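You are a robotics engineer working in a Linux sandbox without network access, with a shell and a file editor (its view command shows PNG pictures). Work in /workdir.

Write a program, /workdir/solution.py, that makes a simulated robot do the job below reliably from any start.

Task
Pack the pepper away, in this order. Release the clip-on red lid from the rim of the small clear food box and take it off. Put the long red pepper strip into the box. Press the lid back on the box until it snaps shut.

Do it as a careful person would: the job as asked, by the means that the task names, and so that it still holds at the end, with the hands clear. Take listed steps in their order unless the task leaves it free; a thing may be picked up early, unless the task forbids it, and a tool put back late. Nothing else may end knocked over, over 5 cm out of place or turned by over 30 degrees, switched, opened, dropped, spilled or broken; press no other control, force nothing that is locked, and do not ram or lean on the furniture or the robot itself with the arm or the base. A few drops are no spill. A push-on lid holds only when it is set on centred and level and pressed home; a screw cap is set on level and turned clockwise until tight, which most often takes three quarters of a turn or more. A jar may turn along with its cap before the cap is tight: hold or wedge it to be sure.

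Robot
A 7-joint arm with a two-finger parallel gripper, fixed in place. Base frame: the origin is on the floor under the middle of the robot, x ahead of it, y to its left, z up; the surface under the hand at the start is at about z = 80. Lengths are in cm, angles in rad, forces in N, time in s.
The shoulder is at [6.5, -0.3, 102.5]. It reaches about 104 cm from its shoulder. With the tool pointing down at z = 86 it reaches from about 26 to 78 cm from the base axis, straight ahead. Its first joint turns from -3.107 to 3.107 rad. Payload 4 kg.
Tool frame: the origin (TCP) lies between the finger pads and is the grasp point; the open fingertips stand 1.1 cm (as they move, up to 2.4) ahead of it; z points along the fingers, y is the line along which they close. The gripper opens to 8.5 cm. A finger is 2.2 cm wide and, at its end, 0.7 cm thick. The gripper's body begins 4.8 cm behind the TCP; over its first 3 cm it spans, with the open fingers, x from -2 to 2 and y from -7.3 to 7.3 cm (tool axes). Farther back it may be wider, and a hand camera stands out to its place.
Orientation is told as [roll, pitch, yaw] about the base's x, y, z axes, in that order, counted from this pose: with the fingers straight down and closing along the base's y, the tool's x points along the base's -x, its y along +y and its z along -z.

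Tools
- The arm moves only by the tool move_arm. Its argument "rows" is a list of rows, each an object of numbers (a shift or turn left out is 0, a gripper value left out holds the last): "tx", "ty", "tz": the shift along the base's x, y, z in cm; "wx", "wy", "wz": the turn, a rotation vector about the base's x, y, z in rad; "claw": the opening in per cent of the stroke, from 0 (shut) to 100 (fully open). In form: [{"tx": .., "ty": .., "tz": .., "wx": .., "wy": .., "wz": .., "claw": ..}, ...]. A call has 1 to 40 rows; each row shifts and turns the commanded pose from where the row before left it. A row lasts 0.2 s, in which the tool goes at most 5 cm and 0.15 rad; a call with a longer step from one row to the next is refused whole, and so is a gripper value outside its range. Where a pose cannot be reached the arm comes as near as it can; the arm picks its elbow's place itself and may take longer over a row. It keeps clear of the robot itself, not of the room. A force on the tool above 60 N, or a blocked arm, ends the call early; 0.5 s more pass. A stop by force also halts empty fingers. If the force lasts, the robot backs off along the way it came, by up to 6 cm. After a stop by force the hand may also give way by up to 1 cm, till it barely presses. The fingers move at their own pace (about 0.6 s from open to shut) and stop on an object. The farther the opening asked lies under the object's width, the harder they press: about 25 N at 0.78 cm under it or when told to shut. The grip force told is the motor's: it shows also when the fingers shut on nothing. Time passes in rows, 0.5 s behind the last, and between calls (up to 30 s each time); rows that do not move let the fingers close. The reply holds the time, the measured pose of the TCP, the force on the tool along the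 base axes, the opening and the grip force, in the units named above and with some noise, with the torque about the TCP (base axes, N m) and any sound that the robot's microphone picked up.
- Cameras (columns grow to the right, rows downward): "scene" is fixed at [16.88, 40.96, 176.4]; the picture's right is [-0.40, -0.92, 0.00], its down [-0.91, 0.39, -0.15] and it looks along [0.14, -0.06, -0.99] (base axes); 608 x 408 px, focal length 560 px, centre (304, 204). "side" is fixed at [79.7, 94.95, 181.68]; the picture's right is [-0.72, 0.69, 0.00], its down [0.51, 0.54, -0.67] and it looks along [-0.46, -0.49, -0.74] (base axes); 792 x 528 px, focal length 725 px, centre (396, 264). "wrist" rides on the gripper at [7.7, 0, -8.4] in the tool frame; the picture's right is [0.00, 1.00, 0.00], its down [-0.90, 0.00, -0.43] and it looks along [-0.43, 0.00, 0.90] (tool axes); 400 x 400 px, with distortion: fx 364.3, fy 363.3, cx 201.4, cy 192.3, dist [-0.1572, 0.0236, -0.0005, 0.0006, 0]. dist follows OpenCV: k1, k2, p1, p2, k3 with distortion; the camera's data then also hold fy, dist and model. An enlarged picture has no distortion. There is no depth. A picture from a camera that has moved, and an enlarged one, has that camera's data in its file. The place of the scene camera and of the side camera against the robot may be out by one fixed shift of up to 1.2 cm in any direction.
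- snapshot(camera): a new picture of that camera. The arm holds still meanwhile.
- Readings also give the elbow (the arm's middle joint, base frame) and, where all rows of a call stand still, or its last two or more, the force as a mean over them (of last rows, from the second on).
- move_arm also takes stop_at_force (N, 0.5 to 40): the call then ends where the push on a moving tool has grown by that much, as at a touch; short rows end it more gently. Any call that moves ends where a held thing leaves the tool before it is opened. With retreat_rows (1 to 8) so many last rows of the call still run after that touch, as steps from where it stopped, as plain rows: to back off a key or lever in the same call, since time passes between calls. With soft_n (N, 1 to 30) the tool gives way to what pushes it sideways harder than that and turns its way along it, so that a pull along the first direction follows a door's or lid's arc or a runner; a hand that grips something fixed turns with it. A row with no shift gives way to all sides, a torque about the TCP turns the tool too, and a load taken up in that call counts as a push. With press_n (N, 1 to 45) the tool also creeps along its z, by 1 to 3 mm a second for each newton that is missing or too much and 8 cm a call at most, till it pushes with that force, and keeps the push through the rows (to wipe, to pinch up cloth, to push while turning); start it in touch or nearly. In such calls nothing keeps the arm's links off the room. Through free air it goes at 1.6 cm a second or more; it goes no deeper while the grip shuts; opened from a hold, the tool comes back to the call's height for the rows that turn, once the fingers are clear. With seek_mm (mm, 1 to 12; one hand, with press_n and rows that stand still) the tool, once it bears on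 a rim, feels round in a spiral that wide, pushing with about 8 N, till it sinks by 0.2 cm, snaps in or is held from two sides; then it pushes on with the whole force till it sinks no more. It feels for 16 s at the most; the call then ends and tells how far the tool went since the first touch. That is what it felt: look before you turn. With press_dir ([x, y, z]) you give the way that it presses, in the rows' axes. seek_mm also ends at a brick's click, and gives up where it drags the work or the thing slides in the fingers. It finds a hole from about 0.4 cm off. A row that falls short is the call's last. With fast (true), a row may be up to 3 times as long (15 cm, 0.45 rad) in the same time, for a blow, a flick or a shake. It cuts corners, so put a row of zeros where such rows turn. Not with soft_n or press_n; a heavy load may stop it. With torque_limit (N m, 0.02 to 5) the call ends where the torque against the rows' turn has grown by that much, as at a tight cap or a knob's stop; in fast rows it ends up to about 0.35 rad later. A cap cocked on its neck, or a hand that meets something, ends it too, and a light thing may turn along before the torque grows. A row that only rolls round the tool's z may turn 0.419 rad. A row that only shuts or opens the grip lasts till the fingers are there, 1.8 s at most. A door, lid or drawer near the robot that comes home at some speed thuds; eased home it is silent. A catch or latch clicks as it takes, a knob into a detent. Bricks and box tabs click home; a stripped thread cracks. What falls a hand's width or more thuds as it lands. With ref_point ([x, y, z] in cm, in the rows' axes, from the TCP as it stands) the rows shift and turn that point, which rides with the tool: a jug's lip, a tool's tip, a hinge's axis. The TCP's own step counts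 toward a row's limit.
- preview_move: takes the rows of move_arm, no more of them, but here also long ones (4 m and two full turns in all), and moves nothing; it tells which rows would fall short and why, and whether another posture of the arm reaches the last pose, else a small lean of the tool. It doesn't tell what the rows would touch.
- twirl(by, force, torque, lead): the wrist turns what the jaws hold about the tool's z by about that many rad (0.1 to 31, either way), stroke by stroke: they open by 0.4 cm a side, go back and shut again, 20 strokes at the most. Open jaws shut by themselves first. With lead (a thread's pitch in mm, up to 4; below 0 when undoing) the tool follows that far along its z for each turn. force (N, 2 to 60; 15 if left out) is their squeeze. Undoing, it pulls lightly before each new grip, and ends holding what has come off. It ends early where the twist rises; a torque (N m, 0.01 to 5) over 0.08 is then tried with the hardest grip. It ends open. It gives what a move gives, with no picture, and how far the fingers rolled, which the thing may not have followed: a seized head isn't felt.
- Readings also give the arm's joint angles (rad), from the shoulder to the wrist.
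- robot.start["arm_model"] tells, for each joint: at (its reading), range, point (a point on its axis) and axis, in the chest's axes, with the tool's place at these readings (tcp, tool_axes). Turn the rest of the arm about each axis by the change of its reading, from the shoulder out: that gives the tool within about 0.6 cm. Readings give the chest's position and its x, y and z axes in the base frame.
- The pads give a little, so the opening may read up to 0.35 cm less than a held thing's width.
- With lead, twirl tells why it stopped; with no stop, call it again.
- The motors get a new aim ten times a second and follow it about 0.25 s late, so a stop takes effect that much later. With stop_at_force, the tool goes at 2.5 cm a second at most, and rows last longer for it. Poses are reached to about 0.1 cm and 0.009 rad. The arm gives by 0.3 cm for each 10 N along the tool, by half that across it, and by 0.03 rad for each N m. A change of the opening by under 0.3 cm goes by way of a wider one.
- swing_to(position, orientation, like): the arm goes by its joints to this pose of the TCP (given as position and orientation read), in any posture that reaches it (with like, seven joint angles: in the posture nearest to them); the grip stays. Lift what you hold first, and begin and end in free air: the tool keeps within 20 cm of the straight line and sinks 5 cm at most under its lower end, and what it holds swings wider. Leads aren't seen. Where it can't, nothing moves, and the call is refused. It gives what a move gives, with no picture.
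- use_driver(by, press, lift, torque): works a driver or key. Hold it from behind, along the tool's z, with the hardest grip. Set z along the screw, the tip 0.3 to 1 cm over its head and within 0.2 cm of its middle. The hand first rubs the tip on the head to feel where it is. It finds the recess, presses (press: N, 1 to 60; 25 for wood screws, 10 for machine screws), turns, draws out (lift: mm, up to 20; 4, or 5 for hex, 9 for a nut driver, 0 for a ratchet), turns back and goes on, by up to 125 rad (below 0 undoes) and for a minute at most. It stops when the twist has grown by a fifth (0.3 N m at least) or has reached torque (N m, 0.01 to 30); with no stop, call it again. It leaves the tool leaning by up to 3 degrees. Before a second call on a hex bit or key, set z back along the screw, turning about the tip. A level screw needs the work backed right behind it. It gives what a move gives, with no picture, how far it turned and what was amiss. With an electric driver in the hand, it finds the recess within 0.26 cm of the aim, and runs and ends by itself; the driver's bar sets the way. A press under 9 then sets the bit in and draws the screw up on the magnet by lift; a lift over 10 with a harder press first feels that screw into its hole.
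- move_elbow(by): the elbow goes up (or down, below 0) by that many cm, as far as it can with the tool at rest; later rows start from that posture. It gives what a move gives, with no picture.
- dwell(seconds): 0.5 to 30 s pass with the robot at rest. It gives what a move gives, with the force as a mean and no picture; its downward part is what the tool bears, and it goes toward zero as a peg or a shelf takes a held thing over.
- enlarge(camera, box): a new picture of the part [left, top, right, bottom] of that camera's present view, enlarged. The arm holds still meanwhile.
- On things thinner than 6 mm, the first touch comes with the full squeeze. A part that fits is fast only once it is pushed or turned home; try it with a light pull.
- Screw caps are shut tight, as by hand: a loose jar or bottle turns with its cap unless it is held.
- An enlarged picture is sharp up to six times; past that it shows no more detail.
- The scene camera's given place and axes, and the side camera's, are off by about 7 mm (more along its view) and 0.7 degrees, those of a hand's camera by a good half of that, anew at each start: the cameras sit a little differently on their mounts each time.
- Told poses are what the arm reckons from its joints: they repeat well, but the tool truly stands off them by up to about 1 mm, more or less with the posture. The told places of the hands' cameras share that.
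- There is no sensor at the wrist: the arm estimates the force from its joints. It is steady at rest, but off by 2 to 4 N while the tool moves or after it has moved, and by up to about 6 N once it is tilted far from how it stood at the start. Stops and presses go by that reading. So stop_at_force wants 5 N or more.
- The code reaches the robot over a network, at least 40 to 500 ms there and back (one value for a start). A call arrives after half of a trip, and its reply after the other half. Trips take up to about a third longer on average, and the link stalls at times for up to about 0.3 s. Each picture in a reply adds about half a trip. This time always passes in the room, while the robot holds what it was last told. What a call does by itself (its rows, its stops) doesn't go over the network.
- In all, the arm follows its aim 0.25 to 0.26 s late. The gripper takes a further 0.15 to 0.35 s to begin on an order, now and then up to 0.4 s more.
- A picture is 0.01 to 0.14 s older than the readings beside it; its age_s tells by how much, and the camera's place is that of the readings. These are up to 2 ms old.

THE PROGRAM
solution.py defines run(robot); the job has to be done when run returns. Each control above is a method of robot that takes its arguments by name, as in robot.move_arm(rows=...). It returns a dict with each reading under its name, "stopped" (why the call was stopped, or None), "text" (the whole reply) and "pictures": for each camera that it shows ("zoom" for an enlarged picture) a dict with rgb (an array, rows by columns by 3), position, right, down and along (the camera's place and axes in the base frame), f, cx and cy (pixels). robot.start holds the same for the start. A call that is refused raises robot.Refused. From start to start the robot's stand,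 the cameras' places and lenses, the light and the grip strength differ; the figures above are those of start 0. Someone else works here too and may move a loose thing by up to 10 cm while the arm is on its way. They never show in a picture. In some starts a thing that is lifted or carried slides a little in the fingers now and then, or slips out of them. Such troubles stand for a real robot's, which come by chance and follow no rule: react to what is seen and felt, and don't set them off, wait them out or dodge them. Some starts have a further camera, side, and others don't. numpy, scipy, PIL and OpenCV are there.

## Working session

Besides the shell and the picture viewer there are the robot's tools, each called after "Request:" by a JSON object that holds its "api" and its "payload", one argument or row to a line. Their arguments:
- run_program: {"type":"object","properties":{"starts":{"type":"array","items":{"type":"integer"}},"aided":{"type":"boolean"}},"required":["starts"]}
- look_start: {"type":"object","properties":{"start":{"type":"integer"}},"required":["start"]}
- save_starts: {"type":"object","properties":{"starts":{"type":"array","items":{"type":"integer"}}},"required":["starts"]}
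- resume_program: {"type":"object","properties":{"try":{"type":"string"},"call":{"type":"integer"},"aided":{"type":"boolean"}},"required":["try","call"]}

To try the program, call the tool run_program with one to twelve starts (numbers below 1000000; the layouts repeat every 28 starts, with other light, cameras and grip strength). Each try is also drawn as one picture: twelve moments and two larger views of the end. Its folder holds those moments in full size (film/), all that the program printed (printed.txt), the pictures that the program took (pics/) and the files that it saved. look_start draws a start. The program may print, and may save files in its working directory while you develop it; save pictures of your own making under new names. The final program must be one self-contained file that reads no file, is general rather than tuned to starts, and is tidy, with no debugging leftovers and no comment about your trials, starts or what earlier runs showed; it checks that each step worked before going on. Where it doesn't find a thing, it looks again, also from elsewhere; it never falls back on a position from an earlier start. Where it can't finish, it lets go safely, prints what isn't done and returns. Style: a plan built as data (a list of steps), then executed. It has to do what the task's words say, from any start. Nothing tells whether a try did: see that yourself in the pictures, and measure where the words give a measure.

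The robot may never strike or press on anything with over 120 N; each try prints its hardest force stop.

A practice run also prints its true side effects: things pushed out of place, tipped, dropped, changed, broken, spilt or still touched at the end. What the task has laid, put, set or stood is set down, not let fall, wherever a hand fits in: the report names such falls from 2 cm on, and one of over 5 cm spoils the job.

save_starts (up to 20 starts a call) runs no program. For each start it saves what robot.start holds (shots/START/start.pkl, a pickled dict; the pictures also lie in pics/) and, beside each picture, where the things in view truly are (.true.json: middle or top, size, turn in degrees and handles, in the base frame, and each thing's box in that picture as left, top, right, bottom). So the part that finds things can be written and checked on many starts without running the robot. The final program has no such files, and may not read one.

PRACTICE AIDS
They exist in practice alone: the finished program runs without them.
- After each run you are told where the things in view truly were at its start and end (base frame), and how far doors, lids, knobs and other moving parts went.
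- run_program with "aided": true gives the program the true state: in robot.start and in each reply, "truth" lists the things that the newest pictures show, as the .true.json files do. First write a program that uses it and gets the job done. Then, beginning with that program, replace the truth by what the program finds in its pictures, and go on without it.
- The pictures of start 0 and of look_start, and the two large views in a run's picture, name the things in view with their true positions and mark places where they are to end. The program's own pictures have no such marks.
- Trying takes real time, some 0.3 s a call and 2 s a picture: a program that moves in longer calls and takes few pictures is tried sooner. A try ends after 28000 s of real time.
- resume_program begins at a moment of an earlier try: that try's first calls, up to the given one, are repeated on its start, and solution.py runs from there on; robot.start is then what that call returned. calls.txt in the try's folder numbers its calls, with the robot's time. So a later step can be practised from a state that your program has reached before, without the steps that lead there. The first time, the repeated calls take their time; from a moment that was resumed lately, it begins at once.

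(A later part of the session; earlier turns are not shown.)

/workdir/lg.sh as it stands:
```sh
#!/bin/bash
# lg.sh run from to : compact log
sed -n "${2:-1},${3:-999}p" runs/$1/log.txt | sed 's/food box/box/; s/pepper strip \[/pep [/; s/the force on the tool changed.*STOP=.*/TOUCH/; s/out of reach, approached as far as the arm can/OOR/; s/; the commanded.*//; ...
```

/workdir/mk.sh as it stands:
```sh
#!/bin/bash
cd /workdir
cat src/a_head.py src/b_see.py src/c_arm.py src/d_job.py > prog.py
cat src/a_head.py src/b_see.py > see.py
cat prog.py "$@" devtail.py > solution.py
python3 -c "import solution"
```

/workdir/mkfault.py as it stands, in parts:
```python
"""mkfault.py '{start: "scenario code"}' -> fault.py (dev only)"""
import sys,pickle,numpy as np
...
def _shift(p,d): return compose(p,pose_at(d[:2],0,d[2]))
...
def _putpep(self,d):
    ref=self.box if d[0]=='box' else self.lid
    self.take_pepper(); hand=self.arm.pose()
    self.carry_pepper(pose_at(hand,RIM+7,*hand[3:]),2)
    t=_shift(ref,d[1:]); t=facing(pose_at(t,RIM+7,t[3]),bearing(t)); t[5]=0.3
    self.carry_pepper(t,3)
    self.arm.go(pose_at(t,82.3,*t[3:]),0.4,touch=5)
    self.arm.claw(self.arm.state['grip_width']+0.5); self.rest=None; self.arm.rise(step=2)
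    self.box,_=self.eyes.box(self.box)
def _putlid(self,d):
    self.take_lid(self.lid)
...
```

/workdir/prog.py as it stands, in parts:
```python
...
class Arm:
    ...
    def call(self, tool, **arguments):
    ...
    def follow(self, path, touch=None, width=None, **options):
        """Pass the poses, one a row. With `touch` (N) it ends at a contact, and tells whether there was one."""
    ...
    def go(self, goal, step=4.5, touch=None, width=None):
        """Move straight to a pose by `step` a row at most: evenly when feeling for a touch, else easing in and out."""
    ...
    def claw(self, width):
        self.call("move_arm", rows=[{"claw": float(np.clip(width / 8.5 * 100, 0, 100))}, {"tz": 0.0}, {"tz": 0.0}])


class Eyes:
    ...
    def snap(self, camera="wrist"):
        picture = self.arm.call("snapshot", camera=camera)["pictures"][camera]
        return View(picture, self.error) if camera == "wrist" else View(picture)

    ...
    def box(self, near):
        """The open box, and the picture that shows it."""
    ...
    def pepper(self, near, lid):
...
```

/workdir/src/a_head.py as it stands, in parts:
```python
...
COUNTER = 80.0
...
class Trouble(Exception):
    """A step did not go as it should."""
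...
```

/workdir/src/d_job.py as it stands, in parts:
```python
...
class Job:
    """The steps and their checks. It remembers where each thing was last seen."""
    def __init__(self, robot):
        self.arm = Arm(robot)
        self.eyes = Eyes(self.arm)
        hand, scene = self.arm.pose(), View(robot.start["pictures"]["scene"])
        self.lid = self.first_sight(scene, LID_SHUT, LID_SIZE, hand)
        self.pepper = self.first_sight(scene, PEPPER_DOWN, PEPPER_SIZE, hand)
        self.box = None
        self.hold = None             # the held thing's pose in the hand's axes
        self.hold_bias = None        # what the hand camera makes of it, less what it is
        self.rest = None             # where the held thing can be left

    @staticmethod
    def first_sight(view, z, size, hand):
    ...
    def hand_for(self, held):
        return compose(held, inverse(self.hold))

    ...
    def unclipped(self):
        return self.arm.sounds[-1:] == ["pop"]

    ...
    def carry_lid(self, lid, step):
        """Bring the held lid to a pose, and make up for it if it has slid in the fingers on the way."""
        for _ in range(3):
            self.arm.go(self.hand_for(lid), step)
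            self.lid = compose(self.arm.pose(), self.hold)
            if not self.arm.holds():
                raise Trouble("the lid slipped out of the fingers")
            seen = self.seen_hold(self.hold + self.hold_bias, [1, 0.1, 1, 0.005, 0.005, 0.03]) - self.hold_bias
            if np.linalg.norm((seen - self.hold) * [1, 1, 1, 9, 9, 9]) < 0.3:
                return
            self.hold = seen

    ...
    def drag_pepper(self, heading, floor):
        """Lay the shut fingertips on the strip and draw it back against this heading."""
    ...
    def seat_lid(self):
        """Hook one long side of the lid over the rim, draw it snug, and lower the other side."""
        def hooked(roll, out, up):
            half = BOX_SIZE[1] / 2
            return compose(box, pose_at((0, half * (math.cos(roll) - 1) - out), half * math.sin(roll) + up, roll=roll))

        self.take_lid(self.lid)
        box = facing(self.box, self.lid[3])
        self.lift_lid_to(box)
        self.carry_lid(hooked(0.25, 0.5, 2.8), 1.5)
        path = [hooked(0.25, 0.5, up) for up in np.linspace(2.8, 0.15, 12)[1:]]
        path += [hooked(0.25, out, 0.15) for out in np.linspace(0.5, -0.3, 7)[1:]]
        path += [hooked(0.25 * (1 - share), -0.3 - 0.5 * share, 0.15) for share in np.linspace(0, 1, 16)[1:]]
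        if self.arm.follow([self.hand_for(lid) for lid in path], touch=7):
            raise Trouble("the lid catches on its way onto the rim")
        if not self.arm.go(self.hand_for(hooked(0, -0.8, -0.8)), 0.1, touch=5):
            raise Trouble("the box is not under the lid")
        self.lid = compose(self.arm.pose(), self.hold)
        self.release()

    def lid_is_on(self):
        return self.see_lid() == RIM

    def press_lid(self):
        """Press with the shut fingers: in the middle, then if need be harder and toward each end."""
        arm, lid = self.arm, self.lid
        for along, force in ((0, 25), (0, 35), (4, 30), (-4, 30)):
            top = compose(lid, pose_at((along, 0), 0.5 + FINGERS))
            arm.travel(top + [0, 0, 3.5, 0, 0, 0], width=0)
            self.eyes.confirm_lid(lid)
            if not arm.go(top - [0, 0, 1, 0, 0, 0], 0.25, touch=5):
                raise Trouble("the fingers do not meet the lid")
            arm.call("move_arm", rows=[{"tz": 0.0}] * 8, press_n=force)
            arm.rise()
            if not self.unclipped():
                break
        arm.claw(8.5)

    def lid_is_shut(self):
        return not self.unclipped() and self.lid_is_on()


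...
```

Request:
{"api": "run_program", "payload": {
  "starts": [0,1,2,3,4,5,6,7,8,9,10,11],
  "aided": true
}}

```text
start 0: the program ran to its end; ended at 298 s after 141 calls; force stops 0; side effects: none; picture: runs/031_start0/film.png
truly, at the start (base frame, cm): food box middle [19.1, 50.2, 83.0], turned -45.0 degrees; pepper strip middle [50.9, 45.3, 81.2], turned -45.0 degrees; lid middle [19.1, 50.2, 85.9], turned -45.0 degrees; utensil drawer middle [31.6, 41.0, 70.2], slid to 0.0 (shut 0.0, open 33.0)
truly, at the end (base frame, cm): food box middle [18.2, 50.1, 83.0], turned -45.0 degrees; pepper strip middle [18.3, 49.9, 81.2], turned -46.0 degrees; lid middle [18.2, 50.1, 85.9], turned -45.0 degrees; minced chicken middle [34.1, 62.7, 82.0]; mince cup middle [36.9, 63.1, 83.8], turned -27.0 degrees; chicken morsel middle [34.3, 67.1, 82.1]; utensil drawer middle [31.6, 41.0, 70.2], slid to 0.0 (shut 0.0, open 33.0); stove knob middle [27.1, 79.4, 84.0], turned to 0.0 degrees (shut 0.0, open 170.0); starch cup middle [46.1, 72.4, 83.8], turned -54.0 degrees; gas can lever middle [22.9, 84.8, 85.4], slid to 0.0 (shut 0.0, open 2.4); chopping board middle [58.6, 44.7, 80.2], turned -45.0 degrees; carrot piece middle [59.4, 36.8, 81.8], turned -45.0 degrees
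truly, parts that move: utensil drawer slides from 0 (shut) to 330 (open) mm: 0 at the start, 0 to 0 on the way, 0 at the end; stove knob turns from 0 (shut) to 170 (open) degrees: 0 at the start, 0 to 0 on the way, 0 at the end; gas can lever slides from 0 (shut) to 24 (open) mm: 0 at the start, 0 to 0 on the way, 0 at the end; gas can cover turns from 0 (shut) to 108 (open) degrees: -0 at the start, -0 to -0 on the way, -0 at the end; kitchen timer dial turns from 0 (shut) to 355 (open) degrees: 0 at the start, 0 to 0 on the way, 0 at the end; linen drawer slides from 0 (shut) to 330 (open) mm: 0 at the start, 0 to 0 on the way, 0 at the end
FAULT {'seatbox': (1.0, 0, 0)}
Trying to set the lid on the box: the lid catches on its way onto the rim

start 1: the program ran to its end; ended at 266 s after 161 calls; force stops 0; side effects: none; picture: runs/031_start1/film.png
truly, at the start (base frame, cm): food box middle [22.6, 53.7, 83.0], turned -45.0 degrees; pepper strip middle [54.5, 48.9, 81.2], turned -45.0 degrees; lid middle [22.6, 53.7, 85.9], turned -45.0 degrees
truly, at the end (base frame, cm): food box middle [21.1, 53.0, 83.0], turned -45.0 degrees; pepper strip middle [21.3, 53.0, 81.2], turned -48.0 degrees; lid middle [21.1, 53.0, 85.9], turned -45.0 degrees; minced chicken middle [37.6, 66.2, 82.0]; mince cup middle [40.5, 66.6, 83.8], turned -27.0 degrees; chicken morsel middle [37.8, 70.7, 82.1]; stove knob middle [30.6, 83.0, 84.0], turned to 0.0 degrees (shut 0.0, open 170.0); starch cup middle [49.6, 75.9, 83.8], turned -54.0 degrees; gas can lever middle [26.4, 88.3, 85.4], slid to 0.0 (shut 0.0, open 2.4); chopping board middle [62.1, 48.2, 80.2], turned -45.0 degrees; carrot piece middle [62.9, 40.4, 81.8], turned -45.0 degrees
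truly, parts that move: utensil drawer slides from 0 (shut) to 330 (open) mm: 0 at the start, 0 to 0 on the way, 0 at the end; stove knob turns from 0 (shut) to 170 (open) degrees: 0 at the start, 0 to 0 on the way, 0 at the end; gas can lever slides from 0 (shut) to 24 (open) mm: 0 at the start, 0 to 0 on the way, 0 at the end; gas can cover turns from 0 (shut) to 108 (open) degrees: -0 at the start, -0 to -0 on the way, -0 at the end; kitchen timer dial turns from 0 (shut) to 355 (open) degrees: 0 at the start, 0 to 0 on the way, 0 at the end
FAULT {'seatbox': (-1.0, 0, 0)}
Trying to set the lid on the box: it did not work

start 2: the program ran to its end; ended at 242 s after 141 calls; force stops 0; side effects: none; picture: runs/031_start2/film.png
truly, at the start (base frame, cm): food box middle [15.5, 53.7, 83.0], turned -45.0 degrees; pepper strip middle [47.4, 48.8, 81.2], turned -45.0 degrees; lid middle [15.5, 53.7, 85.9], turned -45.0 degrees; utensil drawer middle [28.1, 44.5, 70.2], slid to 0.0 (shut 0.0, open 33.0)
truly, at the end (base frame, cm): food box middle [14.6, 53.6, 83.0], turned -46.0 degrees; pepper strip middle [14.7, 53.5, 81.2], turned -48.0 degrees; lid middle [14.6, 53.6, 85.9], turned -46.0 degrees; minced chicken middle [30.5, 66.2, 82.0]; mince cup middle [33.4, 66.6, 83.8], turned -27.0 degrees; chicken morsel middle [30.8, 70.7, 82.1]; utensil drawer middle [28.1, 44.5, 70.2], slid to 0.0 (shut 0.0, open 33.0); stove knob middle [23.5, 83.0, 84.0], turned to 0.0 degrees (shut 0.0, open 170.0); starch cup middle [42.5, 75.9, 83.8], turned -54.0 degrees; gas can lever middle [19.4, 88.3, 85.4], slid to 0.0 (shut 0.0, open 2.4); chopping board middle [55.1, 48.2, 80.2], turned -45.0 degrees; carrot piece middle [55.8, 40.4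, 81.8], turned -45.0 degrees
truly, parts that move: utensil drawer slides from 0 (shut) to 330 (open) mm: 0 at the start, 0 to 0 on the way, 0 at the end; stove knob turns from 0 (shut) to 170 (open) degrees: 0 at the start, 0 to 0 on the way, 0 at the end; gas can lever slides from 0 (shut) to 24 (open) mm: 0 at the start, 0 to 0 on the way, 0 at the end; cutlery drawer slides from 0 (shut) to 330 (open) mm: 0 at the start, 0 to 0 on the way, 0 at the end; gas can cover turns from 0 (shut) to 108 (open) degrees: -0 at the start, -0 to -0 on the way, -0 at the end
FAULT {'seatbox': (0, 1.2, 0)}
Trying to set the lid on the box: the lid catches on its way onto the rim

start 3: the program ran to its end; ended at 261 s after 141 calls; force stops 0; side effects: none; picture: runs/031_start3/film.png
truly, at the start (base frame, cm): food box middle [44.0, 27.0, 83.0], turned -90.0 degrees; pepper strip middle [63.1, 1.0, 81.2], turned -90.0 degrees; kitchen timer dial middle [57.5, -32.5, 84.8], turned to 0.0 degrees (shut 0.0, open 355.0); carrot piece middle [63.0, -11.0, 81.8], turned -90.0 degrees; kitchen timer middle [57.5, -32.5, 81.7], turned -80.0 degrees; chopping board middle [68.0, -4.9, 80.2], turned -90.0 degrees
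truly, at the end (base frame, cm): food box middle [43.4, 27.5, 83.0], turned -90.0 degrees; pepper strip middle [43.3, 27.4, 81.2], turned -90.0 degrees; lid middle [43.4, 27.5, 85.9], turned -90.0 degrees; minced chicken middle [63.4, 25.2, 82.0]; mince cup middle [65.7, 23.4, 83.8], turned -72.0 degrees; chicken morsel middle [66.7, 28.2, 82.1]; utensil drawer middle [46.3, 11.6, 70.2], slid to 0.0 (shut 0.0, open 33.0); stove knob middle [70.3, 42.0, 84.0], turned to 0.0 degrees (shut 0.0, open 170.0); starch cup middle [78.8, 23.6, 83.8], turned -99.0 degrees; gas can lever middle [71.2, 48.7, 85.4], slid to 0.0 (shut 0.0, open 2.4); chopping board middle [68.0, -4.9, 80.2], turned -90.0 degrees; carrot piece middle [63.0, -11.0, 81.8], turned -90.0 degrees
truly, parts that move: kitchen timer dial turns from 0 (shut) to 355 (open) degrees: 0 at the start, 0 to 0 on the way, 0 at the end; stove knob turns from 0 (shut) to 170 (open) degrees: 0 at the start, 0 to 0 on the way, 0 at the end; gas can lever slides from 0 (shut) to 24 (open) mm: 0 at the start, 0 to 0 on the way, 0 at the end; utensil drawer slides from 0 (shut) to 330 (open) mm: 0 at the start, 0 to 0 on the way, 0 at the end; gas can cover turns from 0 (shut) to 108 (open) degrees: -0 at the start, -0 to -0 on the way, -0 at the end; linen drawer slides from 0 (shut) to 330 (open) mm: 0 at the start, 0 to 0 on the way, 0 at the end
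FAULT {'seatbox': (0, -1.2, 0)}
Trying to set the lid on the box: the lid catches on its way onto the rim

start 4: the program ran to its end; ended at 282 s after 164 calls; force stops 0; side effects: none; picture: runs/031_start4/film.png
truly, at the start (base frame, cm): food box middle [19.1, 50.2, 83.0], turned -45.0 degrees; pepper strip middle [50.9, 45.3, 81.2], turned -45.0 degrees; lid middle [19.1, 50.2, 85.9], turned -45.0 degrees
truly, at the end (base frame, cm): food box middle [18.4, 50.2, 83.0], turned -43.0 degrees; pepper strip middle [18.7, 50.3, 81.2], turned -42.0 degrees; lid middle [18.4, 50.2, 85.9], turned -43.0 degrees; minced chicken middle [34.1, 62.7, 82.0]; mince cup middle [36.9, 63.1, 83.8], turned -27.0 degrees; chicken morsel middle [34.3, 67.1, 82.1]; utensil drawer middle [31.6, 41.0, 70.2], slid to 0.0 (shut 0.0, open 33.0); stove knob middle [27.1, 79.4, 84.0], turned to 0.0 degrees (shut 0.0, open 170.0); starch cup middle [46.1, 72.4, 83.8], turned -54.0 degrees; gas can lever middle [22.9, 84.8, 85.4], slid to 0.0 (shut 0.0, open 2.4); chopping board middle [58.6, 44.7, 80.2], turned -45.0 degrees; carrot piece middle [59.4, 36.8, 81.8], turned -45.0 degrees
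truly, parts that move: stove knob turns from 0 (shut) to 170 (open) degrees: 0 at the start, 0 to 0 on the way, 0 at the end; gas can lever slides from 0 (shut) to 24 (open) mm: 0 at the start, 0 to 0 on the way, 0 at the end; utensil drawer slides from 0 (shut) to 330 (open) mm: 0 at the start, 0 to 0 on the way, 0 at the end; gas can cover turns from 0 (shut) to 108 (open) degrees: -0 at the start, -0 to -0 on the way, -0 at the end; kitchen timer dial turns from 0 (shut) to 355 (open) degrees: 0 at the start, 0 to 0 on the way, 0 at the end
FAULT {'seatbox': (0, 0, 0.15)}
Trying to set the lid on the box: the lid catches on its way onto the rim
Trying to set the lid on the box: stopped in row 7: the held thing left the tool; the commanded pose is now the measured one

start 5: the program ran to its end; ended at 340 s after 205 calls; force stops 0; side effects: none; picture: runs/031_start5/film.png
truly, at the start (base frame, cm): food box middle [22.6, 53.7, 83.0], turned -45.0 degrees; pepper strip middle [54.5, 48.9, 81.2], turned -45.0 degrees; kitchen timer dial middle [74.2, 21.2, 84.8], turned to 0.0 degrees (shut 0.0, open 355.0); carrot piece middle [62.9, 40.4, 81.8], turned -45.0 degrees; kitchen timer middle [74.2, 21.2, 81.7], turned -35.0 degrees
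truly, at the end (base frame, cm): food box middle [21.6, 52.9, 83.0], turned -43.0 degrees; pepper strip middle [21.9, 52.8, 81.2], turned -44.0 degrees; lid middle [21.6, 52.9, 85.9], turned -44.0 degrees; minced chicken middle [37.6, 66.2, 82.0]; mince cup middle [40.5, 66.6, 83.8], turned -27.0 degrees; chicken morsel middle [37.8, 70.7, 82.1]; utensil drawer middle [35.1, 44.5, 70.2], slid to 0.0 (shut 0.0, open 33.0); stove knob middle [30.6, 83.0, 84.0], turned to 0.0 degrees (shut 0.0, open 170.0); starch cup middle [49.6, 75.9, 83.8], turned -54.0 degrees; gas can lever middle [26.4, 88.3, 85.4], slid to 0.0 (shut 0.0, open 2.4); chopping board middle [62.1, 48.2, 80.2], turned -45.0 degrees; carrot piece middle [62.9, 40.4, 81.8], turned -45.0 degrees
truly, parts that move: kitchen timer dial turns from 0 (shut) to 355 (open) degrees: 0 at the start, 0 to 0 on the way, 0 at the end; stove knob turns from 0 (shut) to 170 (open) degrees: 0 at the start, 0 to 0 on the way, 0 at the end; gas can lever slides from 0 (shut) to 24 (open) mm: 0 at the start, 0 to 0 on the way, 0 at the end; utensil drawer slides from 0 (shut) to 330 (open) mm: 0 at the start, 0 to 0 on the way, 0 at the end; gas can cover turns from 0 (shut) to 108 (open) degrees: -0 at the start, -0 to -0 on the way, -0 at the end; linen drawer slides from 0 (shut) to 330 (open) mm: 0 at the start, 0 to 0 on the way, 0 at the end
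FAULT {'seatbox': (3, 3, 0.3)}
Trying to set the lid on the box: the lid catches on its way onto the rim
Trying to set the lid on the box: it did not work

start 6: the program ran to its end; ended at 239 s after 127 calls; force stops 0; side effects: none; picture: runs/031_start6/film.png
truly, at the start (base frame, cm): food box middle [15.5, 53.7, 83.0], turned -45.0 degrees; pepper strip middle [47.4, 48.8, 81.2], turned -45.0 degrees; carrot piece middle [55.8, 40.4, 81.8], turned -45.0 degrees; kitchen timer dial middle [67.2, 21.2, 84.8], turned to 0.0 degrees (shut 0.0, open 355.0); kitchen timer middle [67.2, 21.2, 81.7], turned -35.0 degrees; chopping board middle [55.1, 48.2, 80.2], turned -45.0 degrees; salt shaker middle [78.8, 37.2, 84.4], turned -45.0 degrees; linen drawer middle [60.5, 12.1, 70.2], slid to 0.0 (shut 0.0, open 33.0)
truly, at the end (base frame, cm): food box middle [14.8, 53.6, 83.0], turned -45.0 degrees; pepper strip middle [14.7, 53.6, 81.2], turned -49.0 degrees; lid middle [14.8, 53.6, 85.9], turned -45.0 degrees; minced chicken middle [30.5, 66.2, 82.0]; mince cup middle [33.4, 66.6, 83.8], turned -27.0 degrees; chicken morsel middle [30.8, 70.7, 82.1]; utensil drawer middle [28.1, 44.5, 70.2], slid to 0.0 (shut 0.0, open 33.0); stove knob middle [23.5, 83.0, 84.0], turned to 0.0 degrees (shut 0.0, open 170.0); starch cup middle [42.5, 75.9, 83.8], turned -54.0 degrees; chopping board middle [55.1, 48.2, 80.2], turned -45.0 degrees; carrot piece middle [55.8, 40.4, 81.8], turned -45.0 degrees
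truly, parts that move: kitchen timer dial turns from 0 (shut) to 355 (open) degrees: 0 at the start, 0 to 0 on the way, 0 at the end; linen drawer slides from 0 (shut) to 330 (open) mm: 0 at the start, 0 to 0 on the way, 0 at the end; stove knob turns from 0 (shut) to 170 (open) degrees: 0 at the start, 0 to 0 on the way, 0 at the end; utensil drawer slides from 0 (shut) to 330 (open) mm: 0 at the start, 0 to 0 on the way, 0 at the end; gas can cover turns from 0 (shut) to 108 (open) degrees: -0 at the start, -0 to -0 on the way, -0 at the end; cutlery drawer slides from 0 (shut) to 330 (open) mm: 0 at the start, 0 to 0 on the way, 0 at the end
FAULT {'seatbox': (-5, -4, -0.3)}
Trying to set the lid on the box: the lid slipped out of the fingers

start 7: the program ran to its end; ended at 368 s after 166 calls; force stops 0; side effects: none; picture: runs/031_start7/film.png
truly, at the start (base frame, cm): food box middle [44.0, 27.0, 83.0], turned -90.0 degrees; pepper strip middle [63.1, 1.0, 81.2], turned -90.0 degrees; lid middle [44.0, 27.0, 85.9], turned -90.0 degrees; minced chicken middle [63.4, 25.2, 82.0]; mince cup middle [65.7, 23.4, 83.8], turned -72.0 degrees; chicken morsel middle [66.7, 28.2, 82.1]; utensil drawer middle [46.3, 11.6, 70.2], slid to 0.0 (shut 0.0, open 33.0); carrot piece middle [63.0, -11.0, 81.8], turned -90.0 degrees; chopping board middle [68.0, -4.9, 80.2], turned -90.0 degrees; starch cup middle [78.8, 23.6, 83.8], turned -99.0 degrees
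truly, at the end (base frame, cm): food box middle [43.3, 27.3, 83.0], turned -90.0 degrees; pepper strip middle [43.3, 27.0, 81.2], turned -87.0 degrees; lid middle [43.3, 27.3, 85.9], turned -90.0 degrees; minced chicken middle [63.4, 25.2, 82.0]; mince cup middle [65.7, 23.4, 83.8], turned -72.0 degrees; chicken morsel middle [66.7, 28.2, 82.1]; utensil drawer middle [46.3, 11.6, 70.2], slid to 0.0 (shut 0.0, open 33.0); stove knob middle [70.3, 42.0, 84.0], turned to 0.0 degrees (shut 0.0, open 170.0); starch cup middle [78.8, 23.6, 83.8], turned -99.0 degrees; gas can lever middle [71.2, 48.7, 85.4], slid to 0.0 (shut 0.0, open 2.4); chopping board middle [68.0, -4.9, 80.2], turned -90.0 degrees; carrot piece middle [63.0, -11.0, 81.8], turned -90.0 degrees
truly, parts that move: utensil drawer slides from 0 (shut) to 330 (open) mm: 0 at the start, 0 to 0 on the way, 0 at the end; stove knob turns from 0 (shut) to 170 (open) degrees: 0 at the start, 0 to 0 on the way, 0 at the end; gas can lever slides from 0 (shut) to 24 (open) mm: 0 at the start, 0 to 0 on the way, 0 at the end; gas can cover turns from 0 (shut) to 108 (open) degrees: -0 at the start, -0 to -0 on the way, -0 at the end; kitchen timer dial turns from 0 (shut) to 355 (open) degrees: 0 at the start, 0 to 0 on the way, 0 at the end; linen drawer slides from 0 (shut) to 330 (open) mm: 0 at the start, 0 to 0 on the way, 0 at the end
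FAULT {'seatbox': (0, 9, 0.2)}
Trying to set the lid on the box: the lid catches on its way onto the rim
Trying to set the lid on the box: stopped in row 6: the held thing left the tool; the commanded pose is now the measured one

start 8: the program ran to its end; ended at 234 s after 133 calls; force stops 0; side effects: none; picture: runs/031_start8/film.png
truly, at the start (base frame, cm): food box middle [19.1, 50.2, 83.0], turned -45.0 degrees; pepper strip middle [51.0, 45.3, 81.2], turned -45.0 degrees; lid middle [19.1, 50.2, 85.9], turned -45.0 degrees
truly, at the end (base frame, cm): food box middle [18.3, 49.9, 83.0], turned -47.0 degrees; pepper strip middle [18.5, 49.8, 81.2], turned -49.0 degrees; lid middle [18.3, 49.9, 86.1], turned -47.0 degrees; minced chicken middle [34.1, 62.7, 82.0]; mince cup middle [37.0, 63.1, 83.8], turned -27.0 degrees; chicken morsel middle [34.3, 67.1, 82.1]; utensil drawer middle [31.6, 41.0, 70.2], slid to 0.0 (shut 0.0, open 33.0); stove knob middle [27.1, 79.4, 84.0], turned to 0.0 degrees (shut 0.0, open 170.0); starch cup middle [46.1, 72.4, 83.8], turned -54.0 degrees; gas can lever middle [22.9, 84.8, 85.4], slid to 0.0 (shut 0.0, open 2.4); chopping board middle [58.6, 44.6, 80.2], turned -45.0 degrees; carrot piece middle [59.4, 36.8, 81.8], turned -45.0 degrees
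truly, parts that move: stove knob turns from 0 (shut) to 170 (open) degrees: 0 at the start, 0 to 0 on the way, 0 at the end; utensil drawer slides from 0 (shut) to 330 (open) mm: 0 at the start, 0 to 0 on the way, 0 at the end; gas can lever slides from 0 (shut) to 24 (open) mm: 0 at the start, 0 to 0 on the way, 0 at the end; gas can cover turns from 0 (shut) to 108 (open) degrees: -0 at the start, -0 to -0 on the way, -0 at the end; kitchen timer dial turns from 0 (shut) to 355 (open) degrees: 0 at the start, 0 to 0 on the way, 0 at the end; linen drawer slides from 0 (shut) to 330 (open) mm: 0 at the start, 0 to 0 on the way, 0 at the end; cutlery drawer slides from 0 (shut) to 330 (open) mm: 0 at the start, 0 to 0 on the way, 0 at the end
FAULT {'seatbox': (0.45, 0, 0)}
Trying to set the lid on the box: the lid catches on its way onto the rim

start 9: the program ran to its end; ended at 274 s after 159 calls; force stops 0; side effects: none; picture: runs/031_start9/film.png
truly, at the start (base frame, cm): food box middle [22.6, 53.7, 83.0], turned -45.0 degrees; pepper strip middle [54.5, 48.8, 81.2], turned -45.0 degrees; lid middle [22.6, 53.7, 85.9], turned -45.0 degrees
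truly, at the end (base frame, cm): food box middle [21.5, 52.8, 83.0], turned -42.0 degrees; pepper strip middle [21.6, 52.7, 81.2], turned -40.0 degrees; lid middle [21.5, 52.8, 85.9], turned -42.0 degrees; minced chicken middle [37.6, 66.2, 82.0]; mince cup middle [40.5, 66.6, 83.8], turned -27.0 degrees; chicken morsel middle [37.9, 70.6, 82.1]; stove knob middle [30.6, 83.0, 84.0], turned to 0.0 degrees (shut 0.0, open 170.0); starch cup middle [49.6, 75.9, 83.8], turned -54.0 degrees; gas can lever middle [26.5, 88.3, 85.4], slid to 0.0 (shut 0.0, open 2.4); chopping board middle [62.2, 48.2, 80.2], turned -45.0 degrees; carrot piece middle [62.9, 40.3, 81.8], turned -45.0 degrees
truly, parts that move: stove knob turns from 0 (shut) to 170 (open) degrees: 0 at the start, 0 to 0 on the way, 0 at the end; gas can lever slides from 0 (shut) to 24 (open) mm: 0 at the start, 0 to 0 on the way, 0 at the end; utensil drawer slides from 0 (shut) to 330 (open) mm: 0 at the start, 0 to 0 on the way, 0 at the end; gas can cover turns from 0 (shut) to 108 (open) degrees: -0 at the start, -0 to -0 on the way, -0 at the end; kitchen timer dial turns from 0 (shut) to 355 (open) degrees: 0 at the start, 0 to 0 on the way, 0 at the end
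FAULT {'seatbox': (-0.45, 0, 0.03)}
Trying to set the lid on the box: it did not work

start 10: the program ran to its end; ended at 211 s after 114 calls; force stops 0; side effects: none; picture: runs/031_start10/film.png
truly, at the start (base frame, cm): food box middle [15.5, 53.7, 83.0], turned -45.0 degrees; pepper strip middle [47.4, 48.8, 81.2], turned -45.0 degrees; lid middle [15.5, 53.7, 85.9], turned -45.0 degrees; utensil drawer middle [28.1, 44.5, 70.2], slid to 0.0 (shut 0.0, open 33.0)
truly, at the end (base frame, cm): food box middle [14.9, 53.6, 83.0], turned -45.0 degrees; pepper strip middle [14.9, 53.6, 81.2], turned -48.0 degrees; lid middle [14.9, 53.6, 85.9], turned -45.0 degrees; minced chicken middle [30.5, 66.2, 82.0]; mince cup middle [33.4, 66.6, 83.8], turned -27.0 degrees; chicken morsel middle [30.8, 70.7, 82.1]; utensil drawer middle [28.1, 44.5, 70.2], slid to 0.0 (shut 0.0, open 33.0); stove knob middle [23.5, 83.0, 84.0], turned to 0.0 degrees (shut 0.0, open 170.0); starch cup middle [42.5, 75.9, 83.8], turned -54.0 degrees; gas can lever middle [19.4, 88.3, 85.4], slid to 0.0 (shut 0.0, open 2.4); chopping board middle [55.1, 48.2, 80.2], turned -45.0 degrees; carrot piece middle [55.8, 40.4, 81.8], turned -45.0 degrees
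truly, parts that move: utensil drawer slides from 0 (shut) to 330 (open) mm: 0 at the start, 0 to 0 on the way, 0 at the end; stove knob turns from 0 (shut) to 170 (open) degrees: 0 at the start, 0 to 0 on the way, 0 at the end; gas can lever slides from 0 (shut) to 24 (open) mm: 0 at the start, 0 to 0 on the way, 0 at the end; gas can cover turns from 0 (shut) to 108 (open) degrees: -0 at the start, -0 to -0 on the way, -0 at the end; cutlery drawer slides from 0 (shut) to 330 (open) mm: 0 at the start, 0 to 0 on the way, 0 at the end; kitchen timer dial turns from 0 (shut) to 355 (open) degrees: 0 at the start, 0 to 0 on the way, 0 at the end; linen drawer slides from 0 (shut) to 330 (open) mm: 0 at the start, 0 to 0 on the way, 0 at the end
FAULT {'packbox': (7, -6, 0.3)}

start 11: the program ran to its end; ended at 224 s after 128 calls; force stops 0; side effects: none; picture: runs/031_start11/film.png
truly, at the start (base frame, cm): food box middle [44.0, 27.0, 83.0], turned -90.0 degrees; pepper strip middle [63.1, 1.0, 81.2], turned -90.0 degrees; kitchen timer dial middle [57.5, -32.5, 84.8], turned to 0.0 degrees (shut 0.0, open 355.0); carrot piece middle [63.0, -11.0, 81.8], turned -90.0 degrees; kitchen timer middle [57.5, -32.5, 81.7], turned -80.0 degrees; chopping board middle [68.0, -4.9, 80.2], turned -90.0 degrees; salt shaker middle [77.0, -29.5, 84.4], turned -90.0 degrees
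truly, at the end (base frame, cm): food box middle [43.2, 27.6, 83.0], turned -90.0 degrees; pepper strip middle [43.2, 27.3, 81.2], turned -90.0 degrees; lid middle [43.2, 27.6, 85.9], turned -90.0 degrees; minced chicken middle [63.4, 25.2, 82.0]; mince cup middle [65.7, 23.4, 83.8], turned -72.0 degrees; chicken morsel middle [66.7, 28.2, 82.1]; stove knob middle [70.3, 42.0, 84.0], turned to 0.0 degrees (shut 0.0, open 170.0); starch cup middle [78.8, 23.6, 83.8], turned -99.0 degrees; gas can lever middle [71.1, 48.7, 85.4], slid to 0.0 (shut 0.0, open 2.4); chopping board middle [68.0, -4.9, 80.2], turned -90.0 degrees; carrot piece middle [63.0, -11.0, 81.8], turned -90.0 degrees
truly, parts that move: kitchen timer dial turns from 0 (shut) to 355 (open) degrees: 0 at the start, 0 to 0 on the way, 0 at the end; stove knob turns from 0 (shut) to 170 (open) degrees: 0 at the start, 0 to 0 on the way, 0 at the end; gas can lever slides from 0 (shut) to 24 (open) mm: 0 at the start, 0 to 0 on the way, 0 at the end; gas can cover turns from 0 (shut) to 108 (open) degrees: -0 at the start, -0 to -0 on the way, -0 at the end
FAULT {}
Trying to set the lid on the box: stopped in row 6: the held thing left the tool; the commanded pose is now the measured one
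```

```bash
cd /workdir && tail -12 runs/031_start8/log.txt | cut -c1-210; echo; for s in 0 2 3 4 5 7 8; do echo "== $s"; grep -B1 -A5 "catches" runs/031_start$s/log.txt | sed 's/the force on the tool changed.*STOP=.*/TOUCH/' | cut -c1-150 | head -2; done; echo; for s in 1 5 9; do echo "== $s"; grep -B3 "did not work" runs/031_start$s/log.txt | cut -c1-170; done; echo; for d in runs/031*; do grep -B5 "lid_is_on True" $d/log.txt | head -0; grep -A8 "set the lid" $d/log.txt >/dev/null; grep " n10 .*w5.0.*stopped\| n9 .*w5.0.*stopped" $d/log.txt | tail -1 | cut -c1-130; done
```

```text
  #126 t=225 n11 p[24.59, 43.11, 86.57] o[-0.0, 0.01, -0.81] F[0, 0, 2] w4.99/39.7 j[1.1, 0.6, -0.1, 1.7, 0.1, 0.9, 1.1] stopped in row 8: the force on the tool changed by as much as was asked; the commanded po
  #127 t=226 n3 p[24.49, 43.07, 86.57] o[-0.0, 0.0, -0.81] F[0, 0, 1] w5.95/0.0 j[1.1, 0.6, -0.1, 1.7, 0.1, 0.9, 1.1] heard: snap 
  #128 t=228 n5 p[25.51, 42.06, 86.58] o[-0.0, 0.0, -0.81] F[0, -1, 1] w5.95/0.0 j[1.0, 0.6, -0.1, 1.7, 0.1, 0.9, 1.1]  
  #129 t=230 n7 p[25.54, 42.05, 93.53] o[-0.0, 0.0, -0.81] F[0, 0, 1] w5.95/0.1 j[1.0, 0.5, -0.2, 1.6, 0.1, 1.1, 1.1]  
  #130 t=232 n7 p[20.53, 47.41, 100.54] o[0.0, 0.45, -0.81] F[0, 0, 2] w5.95/0.1 j[0.8, 0.4, -0.3, 1.6, -0.3, 1.0, 1.4]  
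  #131 wrist food box [18.3, 49.9, 83.0] y-47.0 t0 | pepper strip [18.5, 49.8, 81.2] y-49.0 t14 | lid [18.3, 49.9, 86.1] y-47.0 t0
    > fit_lid [18.18, 49.83, 85.98, 2.32, -0.0, -0.0] 1.00
    > lid_is_on True
  #132 t=234 n3 p[20.38, 47.41, 100.55] o[0.0, 0.45, -0.82] F[2, 0, 2] w5.95/0.2 j[0.8, 0.4, -0.3, 1.6, -0.3, 1.0, 1.4]  
  #133 wrist food box [18.3, 49.9, 83.0] y-47.0 t0 | pepper strip [18.5, 49.8, 81.2] y-49.0 t14 | lid [18.3, 49.9, 86.1] y-47.0 t0
    > fit_lid [18.17, 49.82, 86.02, 2.32, -0.01, -0.0] 1.00
    > lid_is_shut True

== 0
  #92 t=192 n32 p[25.28, 45.17, 89.02] o[-0.25, -0.0, -0.79] F[1, 1, 2] w5.0/25.0 j[1.1, 0.7, 0.0, 1.3, -0.1, 1.3, 1.3] stopped in row 10: TOUCH
Trying to set the lid on the box: the lid catches on its way onto the rim
== 2
  #92 t=156 n32 p[21.24, 47.3, 88.83] o[-0.24, 0.0, -0.81] F[1, 0, 1] w4.99/27.7 j[1.2, 0.7, -0.0, 1.3, -0.1, 1.3, 1.2] stopped in row 10: TOUCH
Trying to set the lid on the box: the lid catches on its way onto the rim
== 3
  #93 t=173 n32 p[45.06, 18.38, 87.8] o[-0.14, -0.0, -1.57] F[0, 1, 4] w5.02/41.3 j[0.2, 0.6, -0.2, 1.7, 0.1, 1.0, 1.1] stopped in row 25: TOUCH
Trying to set the lid on the box: the lid catches on its way onto the rim
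== 4
  #97 t=164 n32 p[26.91, 46.02, 88.42] o[-0.25, 0.01, -0.62] F[0, 1, 2] w5.0/35.4 j[1.2, 0.8, 0.1, 1.2, -0.1, 1.4, 1.5] stopped in row 12: TOUCH
Trying to set the lid on the box: the lid catches on its way onto the rim
== 5
  #93 t=163 n32 p[26.46, 49.58, 87.96] o[-0.16, 0.02, -0.48] F[0, -1, 1] w5.0/41.1 j[1.0, 0.8, -0.3, 1.2, 0.1, 1.3, 1.4] stopped in row 24: TOUCH
Trying to set the lid on the box: the lid catches on its way onto the rim
== 7
  #96 t=215 n32 p[36.45, 18.17, 87.67] o[-0.1, 0.01, -1.37] F[-1, 0, 2] w5.01/42.8 j[0.2, 0.4, -0.4, 2.0, 0.2, 0.9, 1.1] stopped in row 27: TOUCH
Trying to set the lid on the box: the lid catches on its way onto the rim
== 8
  #91 t=158 n32 p[25.38, 44.53, 88.9] o[-0.24, 0.0, -0.81] F[1, -1, 3] w4.99/40.4 j[1.1, 0.7, 0.0, 1.3, -0.1, 1.3, 1.3] stopped in row 10: TOUCH
Trying to set the lid on the box: the lid catches on its way onto the rim

== 1
  #99 wrist food box [21.8, 53.5, 83.0] y-46.0 t0 | pepper strip [22.0, 53.5, 81.2] y-49.0 t14 | lid [22.6, 52.6, 86.8] y-45.0 t8
    > fit_lid [22.65, 52.6, 86.7, 2.35, -0.0, 0.13] 0.99
    > lid_is_on False
Trying to set the lid on the box: it did not work
== 5
  #141 wrist food box [22.1, 53.4, 83.0] y-43.0 t0 | pepper strip [22.3, 53.4, 81.2] y-44.0 t14 | lid [22.1, 53.3, 86.4] y-43.0 t4
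    > fit_lid [22.13, 53.27, 86.34, 2.38, -0.06, 0.05] 1.00
    > lid_is_on False
Trying to set the lid on the box: it did not work
== 9
  #97 wrist food box [22.0, 53.3, 83.0] y-42.0 t0 | pepper strip [22.1, 53.2, 81.2] y-40.0 t14 | lid [22.3, 53.0, 86.9] y-42.0 t7
    > fit_lid [22.28, 52.84, 86.75, 2.41, 0.0, 0.12] 0.98
    > lid_is_on False
Trying to set the lid on the box: it did not work

  #128 t=272 n10 p[24.75, 43.54, 86.47] o[0.0, 0.0, -0.78] F[1, 1, 3] w5.0/25.4 j[1.1, 0.6, -0.1, 1.7, 0.0, 0.9, 1.2] stopped in r
  #115 t=202 n10 p[43.19, 18.5, 86.57] o[-0.0, 0.0, -1.57] F[0, -1, 1] w5.02/25.6 j[0.4, 0.5, -0.0, 1.9, 0.0, 0.8, 1.1] stopped in
  #45 t=87 n9 p[40.97, -4.13, 82.4] o[0.0, -0.0, -1.58] F[1, -2, 0] w5.02/40.2 j[0.2, 0.5, 0.5, 2.1, -0.4, 0.6, 2.1] stopped in ro
  #48 t=81 n9 p[35.28, 23.99, 82.41] o[-0.0, 0.14, -0.78] F[0, 0, 0] w5.0/34.5 j[0.8, 0.5, 0.3, 2.0, -0.5, 0.7, 2.2] stopped in ro
  #166 t=276 n9 p[45.31, 31.47, 82.34] o[0.0, 0.03, -0.75] F[1, 0, -1] w5.0/40.7 j[0.6, 0.7, -0.1, 1.6, 0.1, 0.8, 1.7] stopped in 
  #47 t=90 n9 p[31.36, 27.31, 82.53] o[0.0, 0.03, -0.79] F[1, 0, 3] w5.01/35.7 j[1.1, 0.5, 0.4, 2.1, -0.4, 0.6, 2.0] stopped in ro
```

```bash
cd /workdir && for d in runs/031*; do echo -n "$d "; grep "heard: snap" $d/log.txt | sed 's/j\[.*\]//' | cut -c1-130; done; grep -h "heard" runs/03[01]*/log.txt | sed 's/.*heard/heard/' | cut -c1-40 | sort | uniq -c; ./lg.sh 031_start5 165 200 150
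```

```text
runs/031_start0   #137 t=291 n8 p[18.31, 50.15, 88.68] o[0.01, 0.0, -0.78] F[0, -4, 25] w0.0/15.0  heard: snap 
runs/031_start1   #157 t=261 n8 p[21.14, 53.04, 88.76] o[0.01, 0.0, -0.8] F[-3, -6, 25] w0.0/22.3  heard: snap 
runs/031_start10   #110 t=205 n8 p[14.95, 53.58, 88.71] o[0.01, 0.01, -0.79] F[-2, -7, 26] w0.0/32.9  heard: snap 
runs/031_start11   #124 t=218 n8 p[43.06, 27.65, 88.74] o[0.0, 0.0, -1.57] F[-5, -4, 24] w0.0/15.8  heard: snap 
runs/031_start2   #137 t=236 n8 p[14.66, 53.61, 88.77] o[0.01, 0.0, -0.81] F[1, -7, 25] w0.0/17.6  heard: snap 
runs/031_start3   #137 t=256 n8 p[43.41, 27.54, 88.8] o[0.01, 0.0, -1.57] F[-6, -4, 24] w0.0/30.9  heard: snap 
runs/031_start4   #160 t=276 n8 p[18.45, 50.26, 88.72] o[0.0, 0.0, -0.76] F[-1, -7, 24] w0.0/25.0  heard: snap 
runs/031_start5   #201 t=334 n8 p[21.76, 52.91, 88.74] o[0.01, 0.0, -0.76] F[1, -8, 24] w0.0/31.0  heard: snap 
runs/031_start6   #123 t=233 n8 p[14.92, 53.68, 88.7] o[0.01, 0.0, -0.79] F[-2, -6, 24] w0.0/26.2  heard: snap 
runs/031_start7   #162 t=360 n8 p[43.15, 27.3, 88.75] o[0.0, 0.0, -1.56] F[-6, -3, 25] w0.0/32.9  heard: snap 
runs/031_start8   #127 t=226 n3 p[24.49, 43.07, 86.57] o[-0.0, 0.0, -0.81] F[0, 0, 1] w5.95/0.0  heard: snap 
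runs/031_start9   #155 t=268 n8 p[21.53, 52.78, 88.7] o[0.01, 0.0, -0.72] F[-1, -5, 25] w0.0/20.9  heard: snap 
     23 heard: pop 
      1 heard: pop stops so far: 1 
     23 heard: snap 
      1 heard: snap stops so far: 1 
  #116 t=208 n7 p[39.81,26.46,93.63] o[0.0,-0.0,-0.78] F[3,-1,-2] w5.8/0.1 j[0.6,0.4,-0.1,1.7,0.0,1.0,1.7]  
  #117 t=210 n4 p[39.74,26.51,87.79] o[0.0,0.0,-0.77] F[1,0,0] w5.8/0.0 j[0.6,0.5,-0.1,1.8,0.1,0.8,1.6]  
  #118 wrist box [22.6,54.0,83.0] y-44.0 t0 | pep [22.8,54.0,81.2] y-45.0 t14 | lid [32.1,33.9,81.8] y-44.0 t0
  #119 t=213 n13 p[39.76,26.52,82.3] o[0.0,0.0,-0.77] F[3,0,-1] w5.8/0.2 j[0.6,0.6,-0.1,1.9,0.1,0.7,1.6]  
  #120 t=214 n4 p[38.76,27.47,82.36] o[-0.0,0.0,-0.78] F[0,-2,-2] w5.8/0.0 j[0.6,0.6,-0.1,1.9,0.1,0.7,1.6]  
  #121 t=216 n3 p[38.76,27.47,82.35] o[-0.0,0.0,-0.78] F[0,-1,-3] w5.0/41.0 j[0.6,0.6,-0.1,1.9,0.1,0.7,1.6]  
  #122 wrist box [22.6,54.0,83.0] y-44.0 t0 | pep [22.8,54.0,81.2] y-45.0 t14 | lid [32.1,33.9,81.8] y-44.0 t0
    > seen_hold [9.19,0.01,-0.37,-0.0,-0.0,-0.0]
  #123 t=219 n7 p[38.76,27.47,84.9] o[-0.0,0.0,-0.78] F[2,-1,-2] w5.0/40.8 j[0.6,0.5,-0.1,1.9,0.1,0.8,1.6]  
  #124 wrist box [22.6,54.0,83.0] y-44.0 t0 | pep [22.8,54.0,81.2] y-45.0 t14 | lid [32.1,33.9,84.4] y-44.0 t0
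    > seen_hold [9.24,0.04,-0.55,-0.0,0.0,-0.03]
  #125 t=220 n3 p[38.86,27.41,84.73] o[-0.0,0.03,-0.78] F[1,-2,-2] w5.0/41.2 j[0.6,0.5,-0.1,1.8,0.0,0.8,1.6]  
  #126 wrist box [22.6,54.0,83.0] y-44.0 t0 | pep [22.8,54.0,81.2] y-45.0 t14 | lid [32.2,33.9,84.5] y-44.0 t2
    > seen_hold [9.34,0.02,-0.71,-0.0,-0.0,-0.06]
  #127 t=222 n6 p[38.85,27.43,90.47] o[-0.0,0.15,-0.78] F[2,0,-2] w5.0/40.9 j[0.4,0.5,-0.2,1.8,-0.1,0.9,1.8]  
  #128 wrist box [22.6,54.0,83.0] y-44.0 t0 | pep [22.8,54.0,81.2] y-45.0 t14 | lid [32.2,33.9,91.3] y-44.0 t8
    > seen_hold [9.32,0.02,-0.69,-0.0,-0.0,-0.05]
  #129 t=225 n13 p[29.3,47.61,90.36] o[0.0,0.15,-0.77] F[2,-1,-2] w5.0/40.3 j[0.9,0.6,-0.2,1.5,-0.0,1.0,1.3]  
  #130 wrist box [22.6,54.0,83.0] y-44.0 t0 | pep [22.8,54.0,81.2] y-45.0 t14 | lid [22.6,54.0,91.2] y-44.0 t9
    > seen_hold [9.31,0.02,-0.72,-0.0,-0.0,-0.06]
  #131 t=227 n5 p[29.81,48.06,90.5] o[-0.25,0.03,-0.79] F[0,-2,-2] w5.0/40.8 j[1.0,0.8,-0.2,1.1,0.0,1.5,1.3]  
  #132 wrist box [22.6,54.0,83.0] y-44.0 t0 | pep [22.8,54.0,81.2] y-45.0 t14 | lid [23.1,54.5,90.3] y-45.0 t14
    > seen_hold [9.3,0.02,-0.75,-0.0,-0.0,-0.06]
  #133 t=228 n3 p[29.88,48.12,90.39] o[-0.25,0.06,-0.79] F[2,-2,-1] w5.0/40.9 j[1.0,0.8,-0.2,1.1,-0.0,1.4,1.3]  
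  #134 wrist box [22.6,54.0,83.0] y-44.0 t0 | pep [22.8,54.0,81.2] y-45.0 t14 | lid [23.2,54.5,90.4] y-45.0 t15
    > seen_hold [9.31,0.0,-0.83,-0.0,-0.0,-0.09]
  #135 t=236 n32 p[28.89,46.95,86.63] o[-0.01,0.06,-0.77] F[2,-1,-2] w5.0/40.2 j[1.0,0.7,-0.1,1.5,0.0,1.0,1.3]  
  #136 t=238 n10 p[28.83,46.95,86.29] o[-0.0,0.07,-0.77] F[1,0,0] w5.0/41.0 j[1.0,0.7,-0.1,1.5,0.0,0.9,1.3] stopped in row 7: TOUCH
  #137 t=239 n3 p[28.82,46.98,86.24] o[-0.0,0.06,-0.77] F[0,-2,0] w5.96/0.2 j[1.0,0.7,-0.1,1.5,0.0,0.9,1.3]  
  #138 t=241 n5 p[29.89,45.96,86.23] o[-0.0,0.06,-0.77] F[1,-2,-2] w5.96/0.1 j[1.0,0.7,-0.1,1.5,0.0,0.9,1.3]  
  #139 t=243 n7 p[29.86,45.94,93.57] o[-0.0,0.06,-0.77] F[2,-2,-2] w5.96/0.0 j[1.0,0.6,-0.2,1.4,0.0,1.1,1.3]  
  #140 t=245 n7 p[24.46,51.24,100.53] o[0.0,0.45,-0.78] F[2,-1,-4] w5.96/0.1 j[0.8,0.5,-0.3,1.4,-0.3,1.1,1.4]  
  #141 wrist box [22.1,53.4,83.0] y-43.0 t0 | pep [22.3,53.4,81.2] y-44.0 t14 | lid [22.1,53.3,86.4] y-43.0 t4
    > fit_lid [22.13,53.27,86.34,2.38,-0.06,0.05] 1.00
    > lid_is_on False
Trying to set the lid on the box: it did not work
```

```bash
cd /workdir && python3 - <<'EOF'
p='src/d_job.py'; s=open(p).read()
s=s.replace('''        if self.arm.follow([self.hand_for(lid) for lid in path], touch=7):
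            raise Trouble("the lid catches on its way onto the rim")
        if not self.arm.go(self.hand_for(hooked(0, -0.8, -0.8)), 0.1, touch=5):
            raise Trouble("the box is not under the lid")
''','''        if self.arm.follow([self.hand_for(lid) for lid in path], touch=7):
            self.arm.call("dwell", seconds=0.5)
            if self.unclipped():
                raise Trouble("the lid catches on its way onto the rim")
        elif not self.arm.go(self.hand_for(hooked(0, -0.8, -0.8)), 0.1, touch=5):
            raise Trouble("the box is not under the lid")
''')
s=s.replace('''        self.rest = None             # where the held thing can be left
''','''        self.rest = None             # where the held thing can be left
        self.pressed = False
''')
s=s.replace('''            if not self.unclipped():
                break
        arm.claw(8.5)
''','''            self.pressed = not self.unclipped()
            if self.pressed:
                break
        arm.claw(8.5)
''')
s=s.replace("        return not self.unclipped() and self.lid_is_on()\n","        return self.pressed and self.lid_is_on()\n")
s=s.replace("[1, 1, 1, 9, 9, 9]) < 0.3:","[1, 1, 1, 9, 9, 9]) < 0.23:")
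open(p,'w').write(s)
p='mkfault.py'; s=open(p).read()
s=s.replace("""    t=_shift(ref,d[1:]); t=facing""","""    t=_shift(ref,d[1:4]); t=facing""")
s=s.replace("""    self.box,_=self.eyes.box(self.box)
def _putlid""","""    if len(d)>4:
        self.pepper=self.eyes.pepper(t,self.lid)
        self.drag_pepper(ref[3]+d[4],COUNTER)
    self.box,_=self.eyes.box(self.box)
    print('INJECTED')
_rel0=Job.release
def _rel(self,back=1.4):
    if back: self.eyes.snap()
    _rel0(self,back)
Job.release=_rel
def _putlid""")
open(p,'w').write(s)
EOF
python3 mkfault.py '{0:{"putpep":("box",0,-12.5,0,-1.57)},1:{"putpep":("box",-14,0,1.57,3.14)},2:{"putpep":("lid",0,0,0.2)},3:{"putpep":("box",0,-10,0.8)},4:{"putpep":("lid",3,1,1.3)},7:{"putpep":("box",-16,0,1.57,3.14)},5:{"putlid":(0,3,0.2,82)},6:{"putlid":(-6,0,0,82)},8:{"putlid":(0,7.5,0,86)},11:{"putlid":(0,-7.5,0.1,86)},9:{"putlid":(-11,1,0.1,86)},10:{"putlid":(5,-2,0.5,84)}}' && ./mk.sh fault.py
```

```text
(no output)
```

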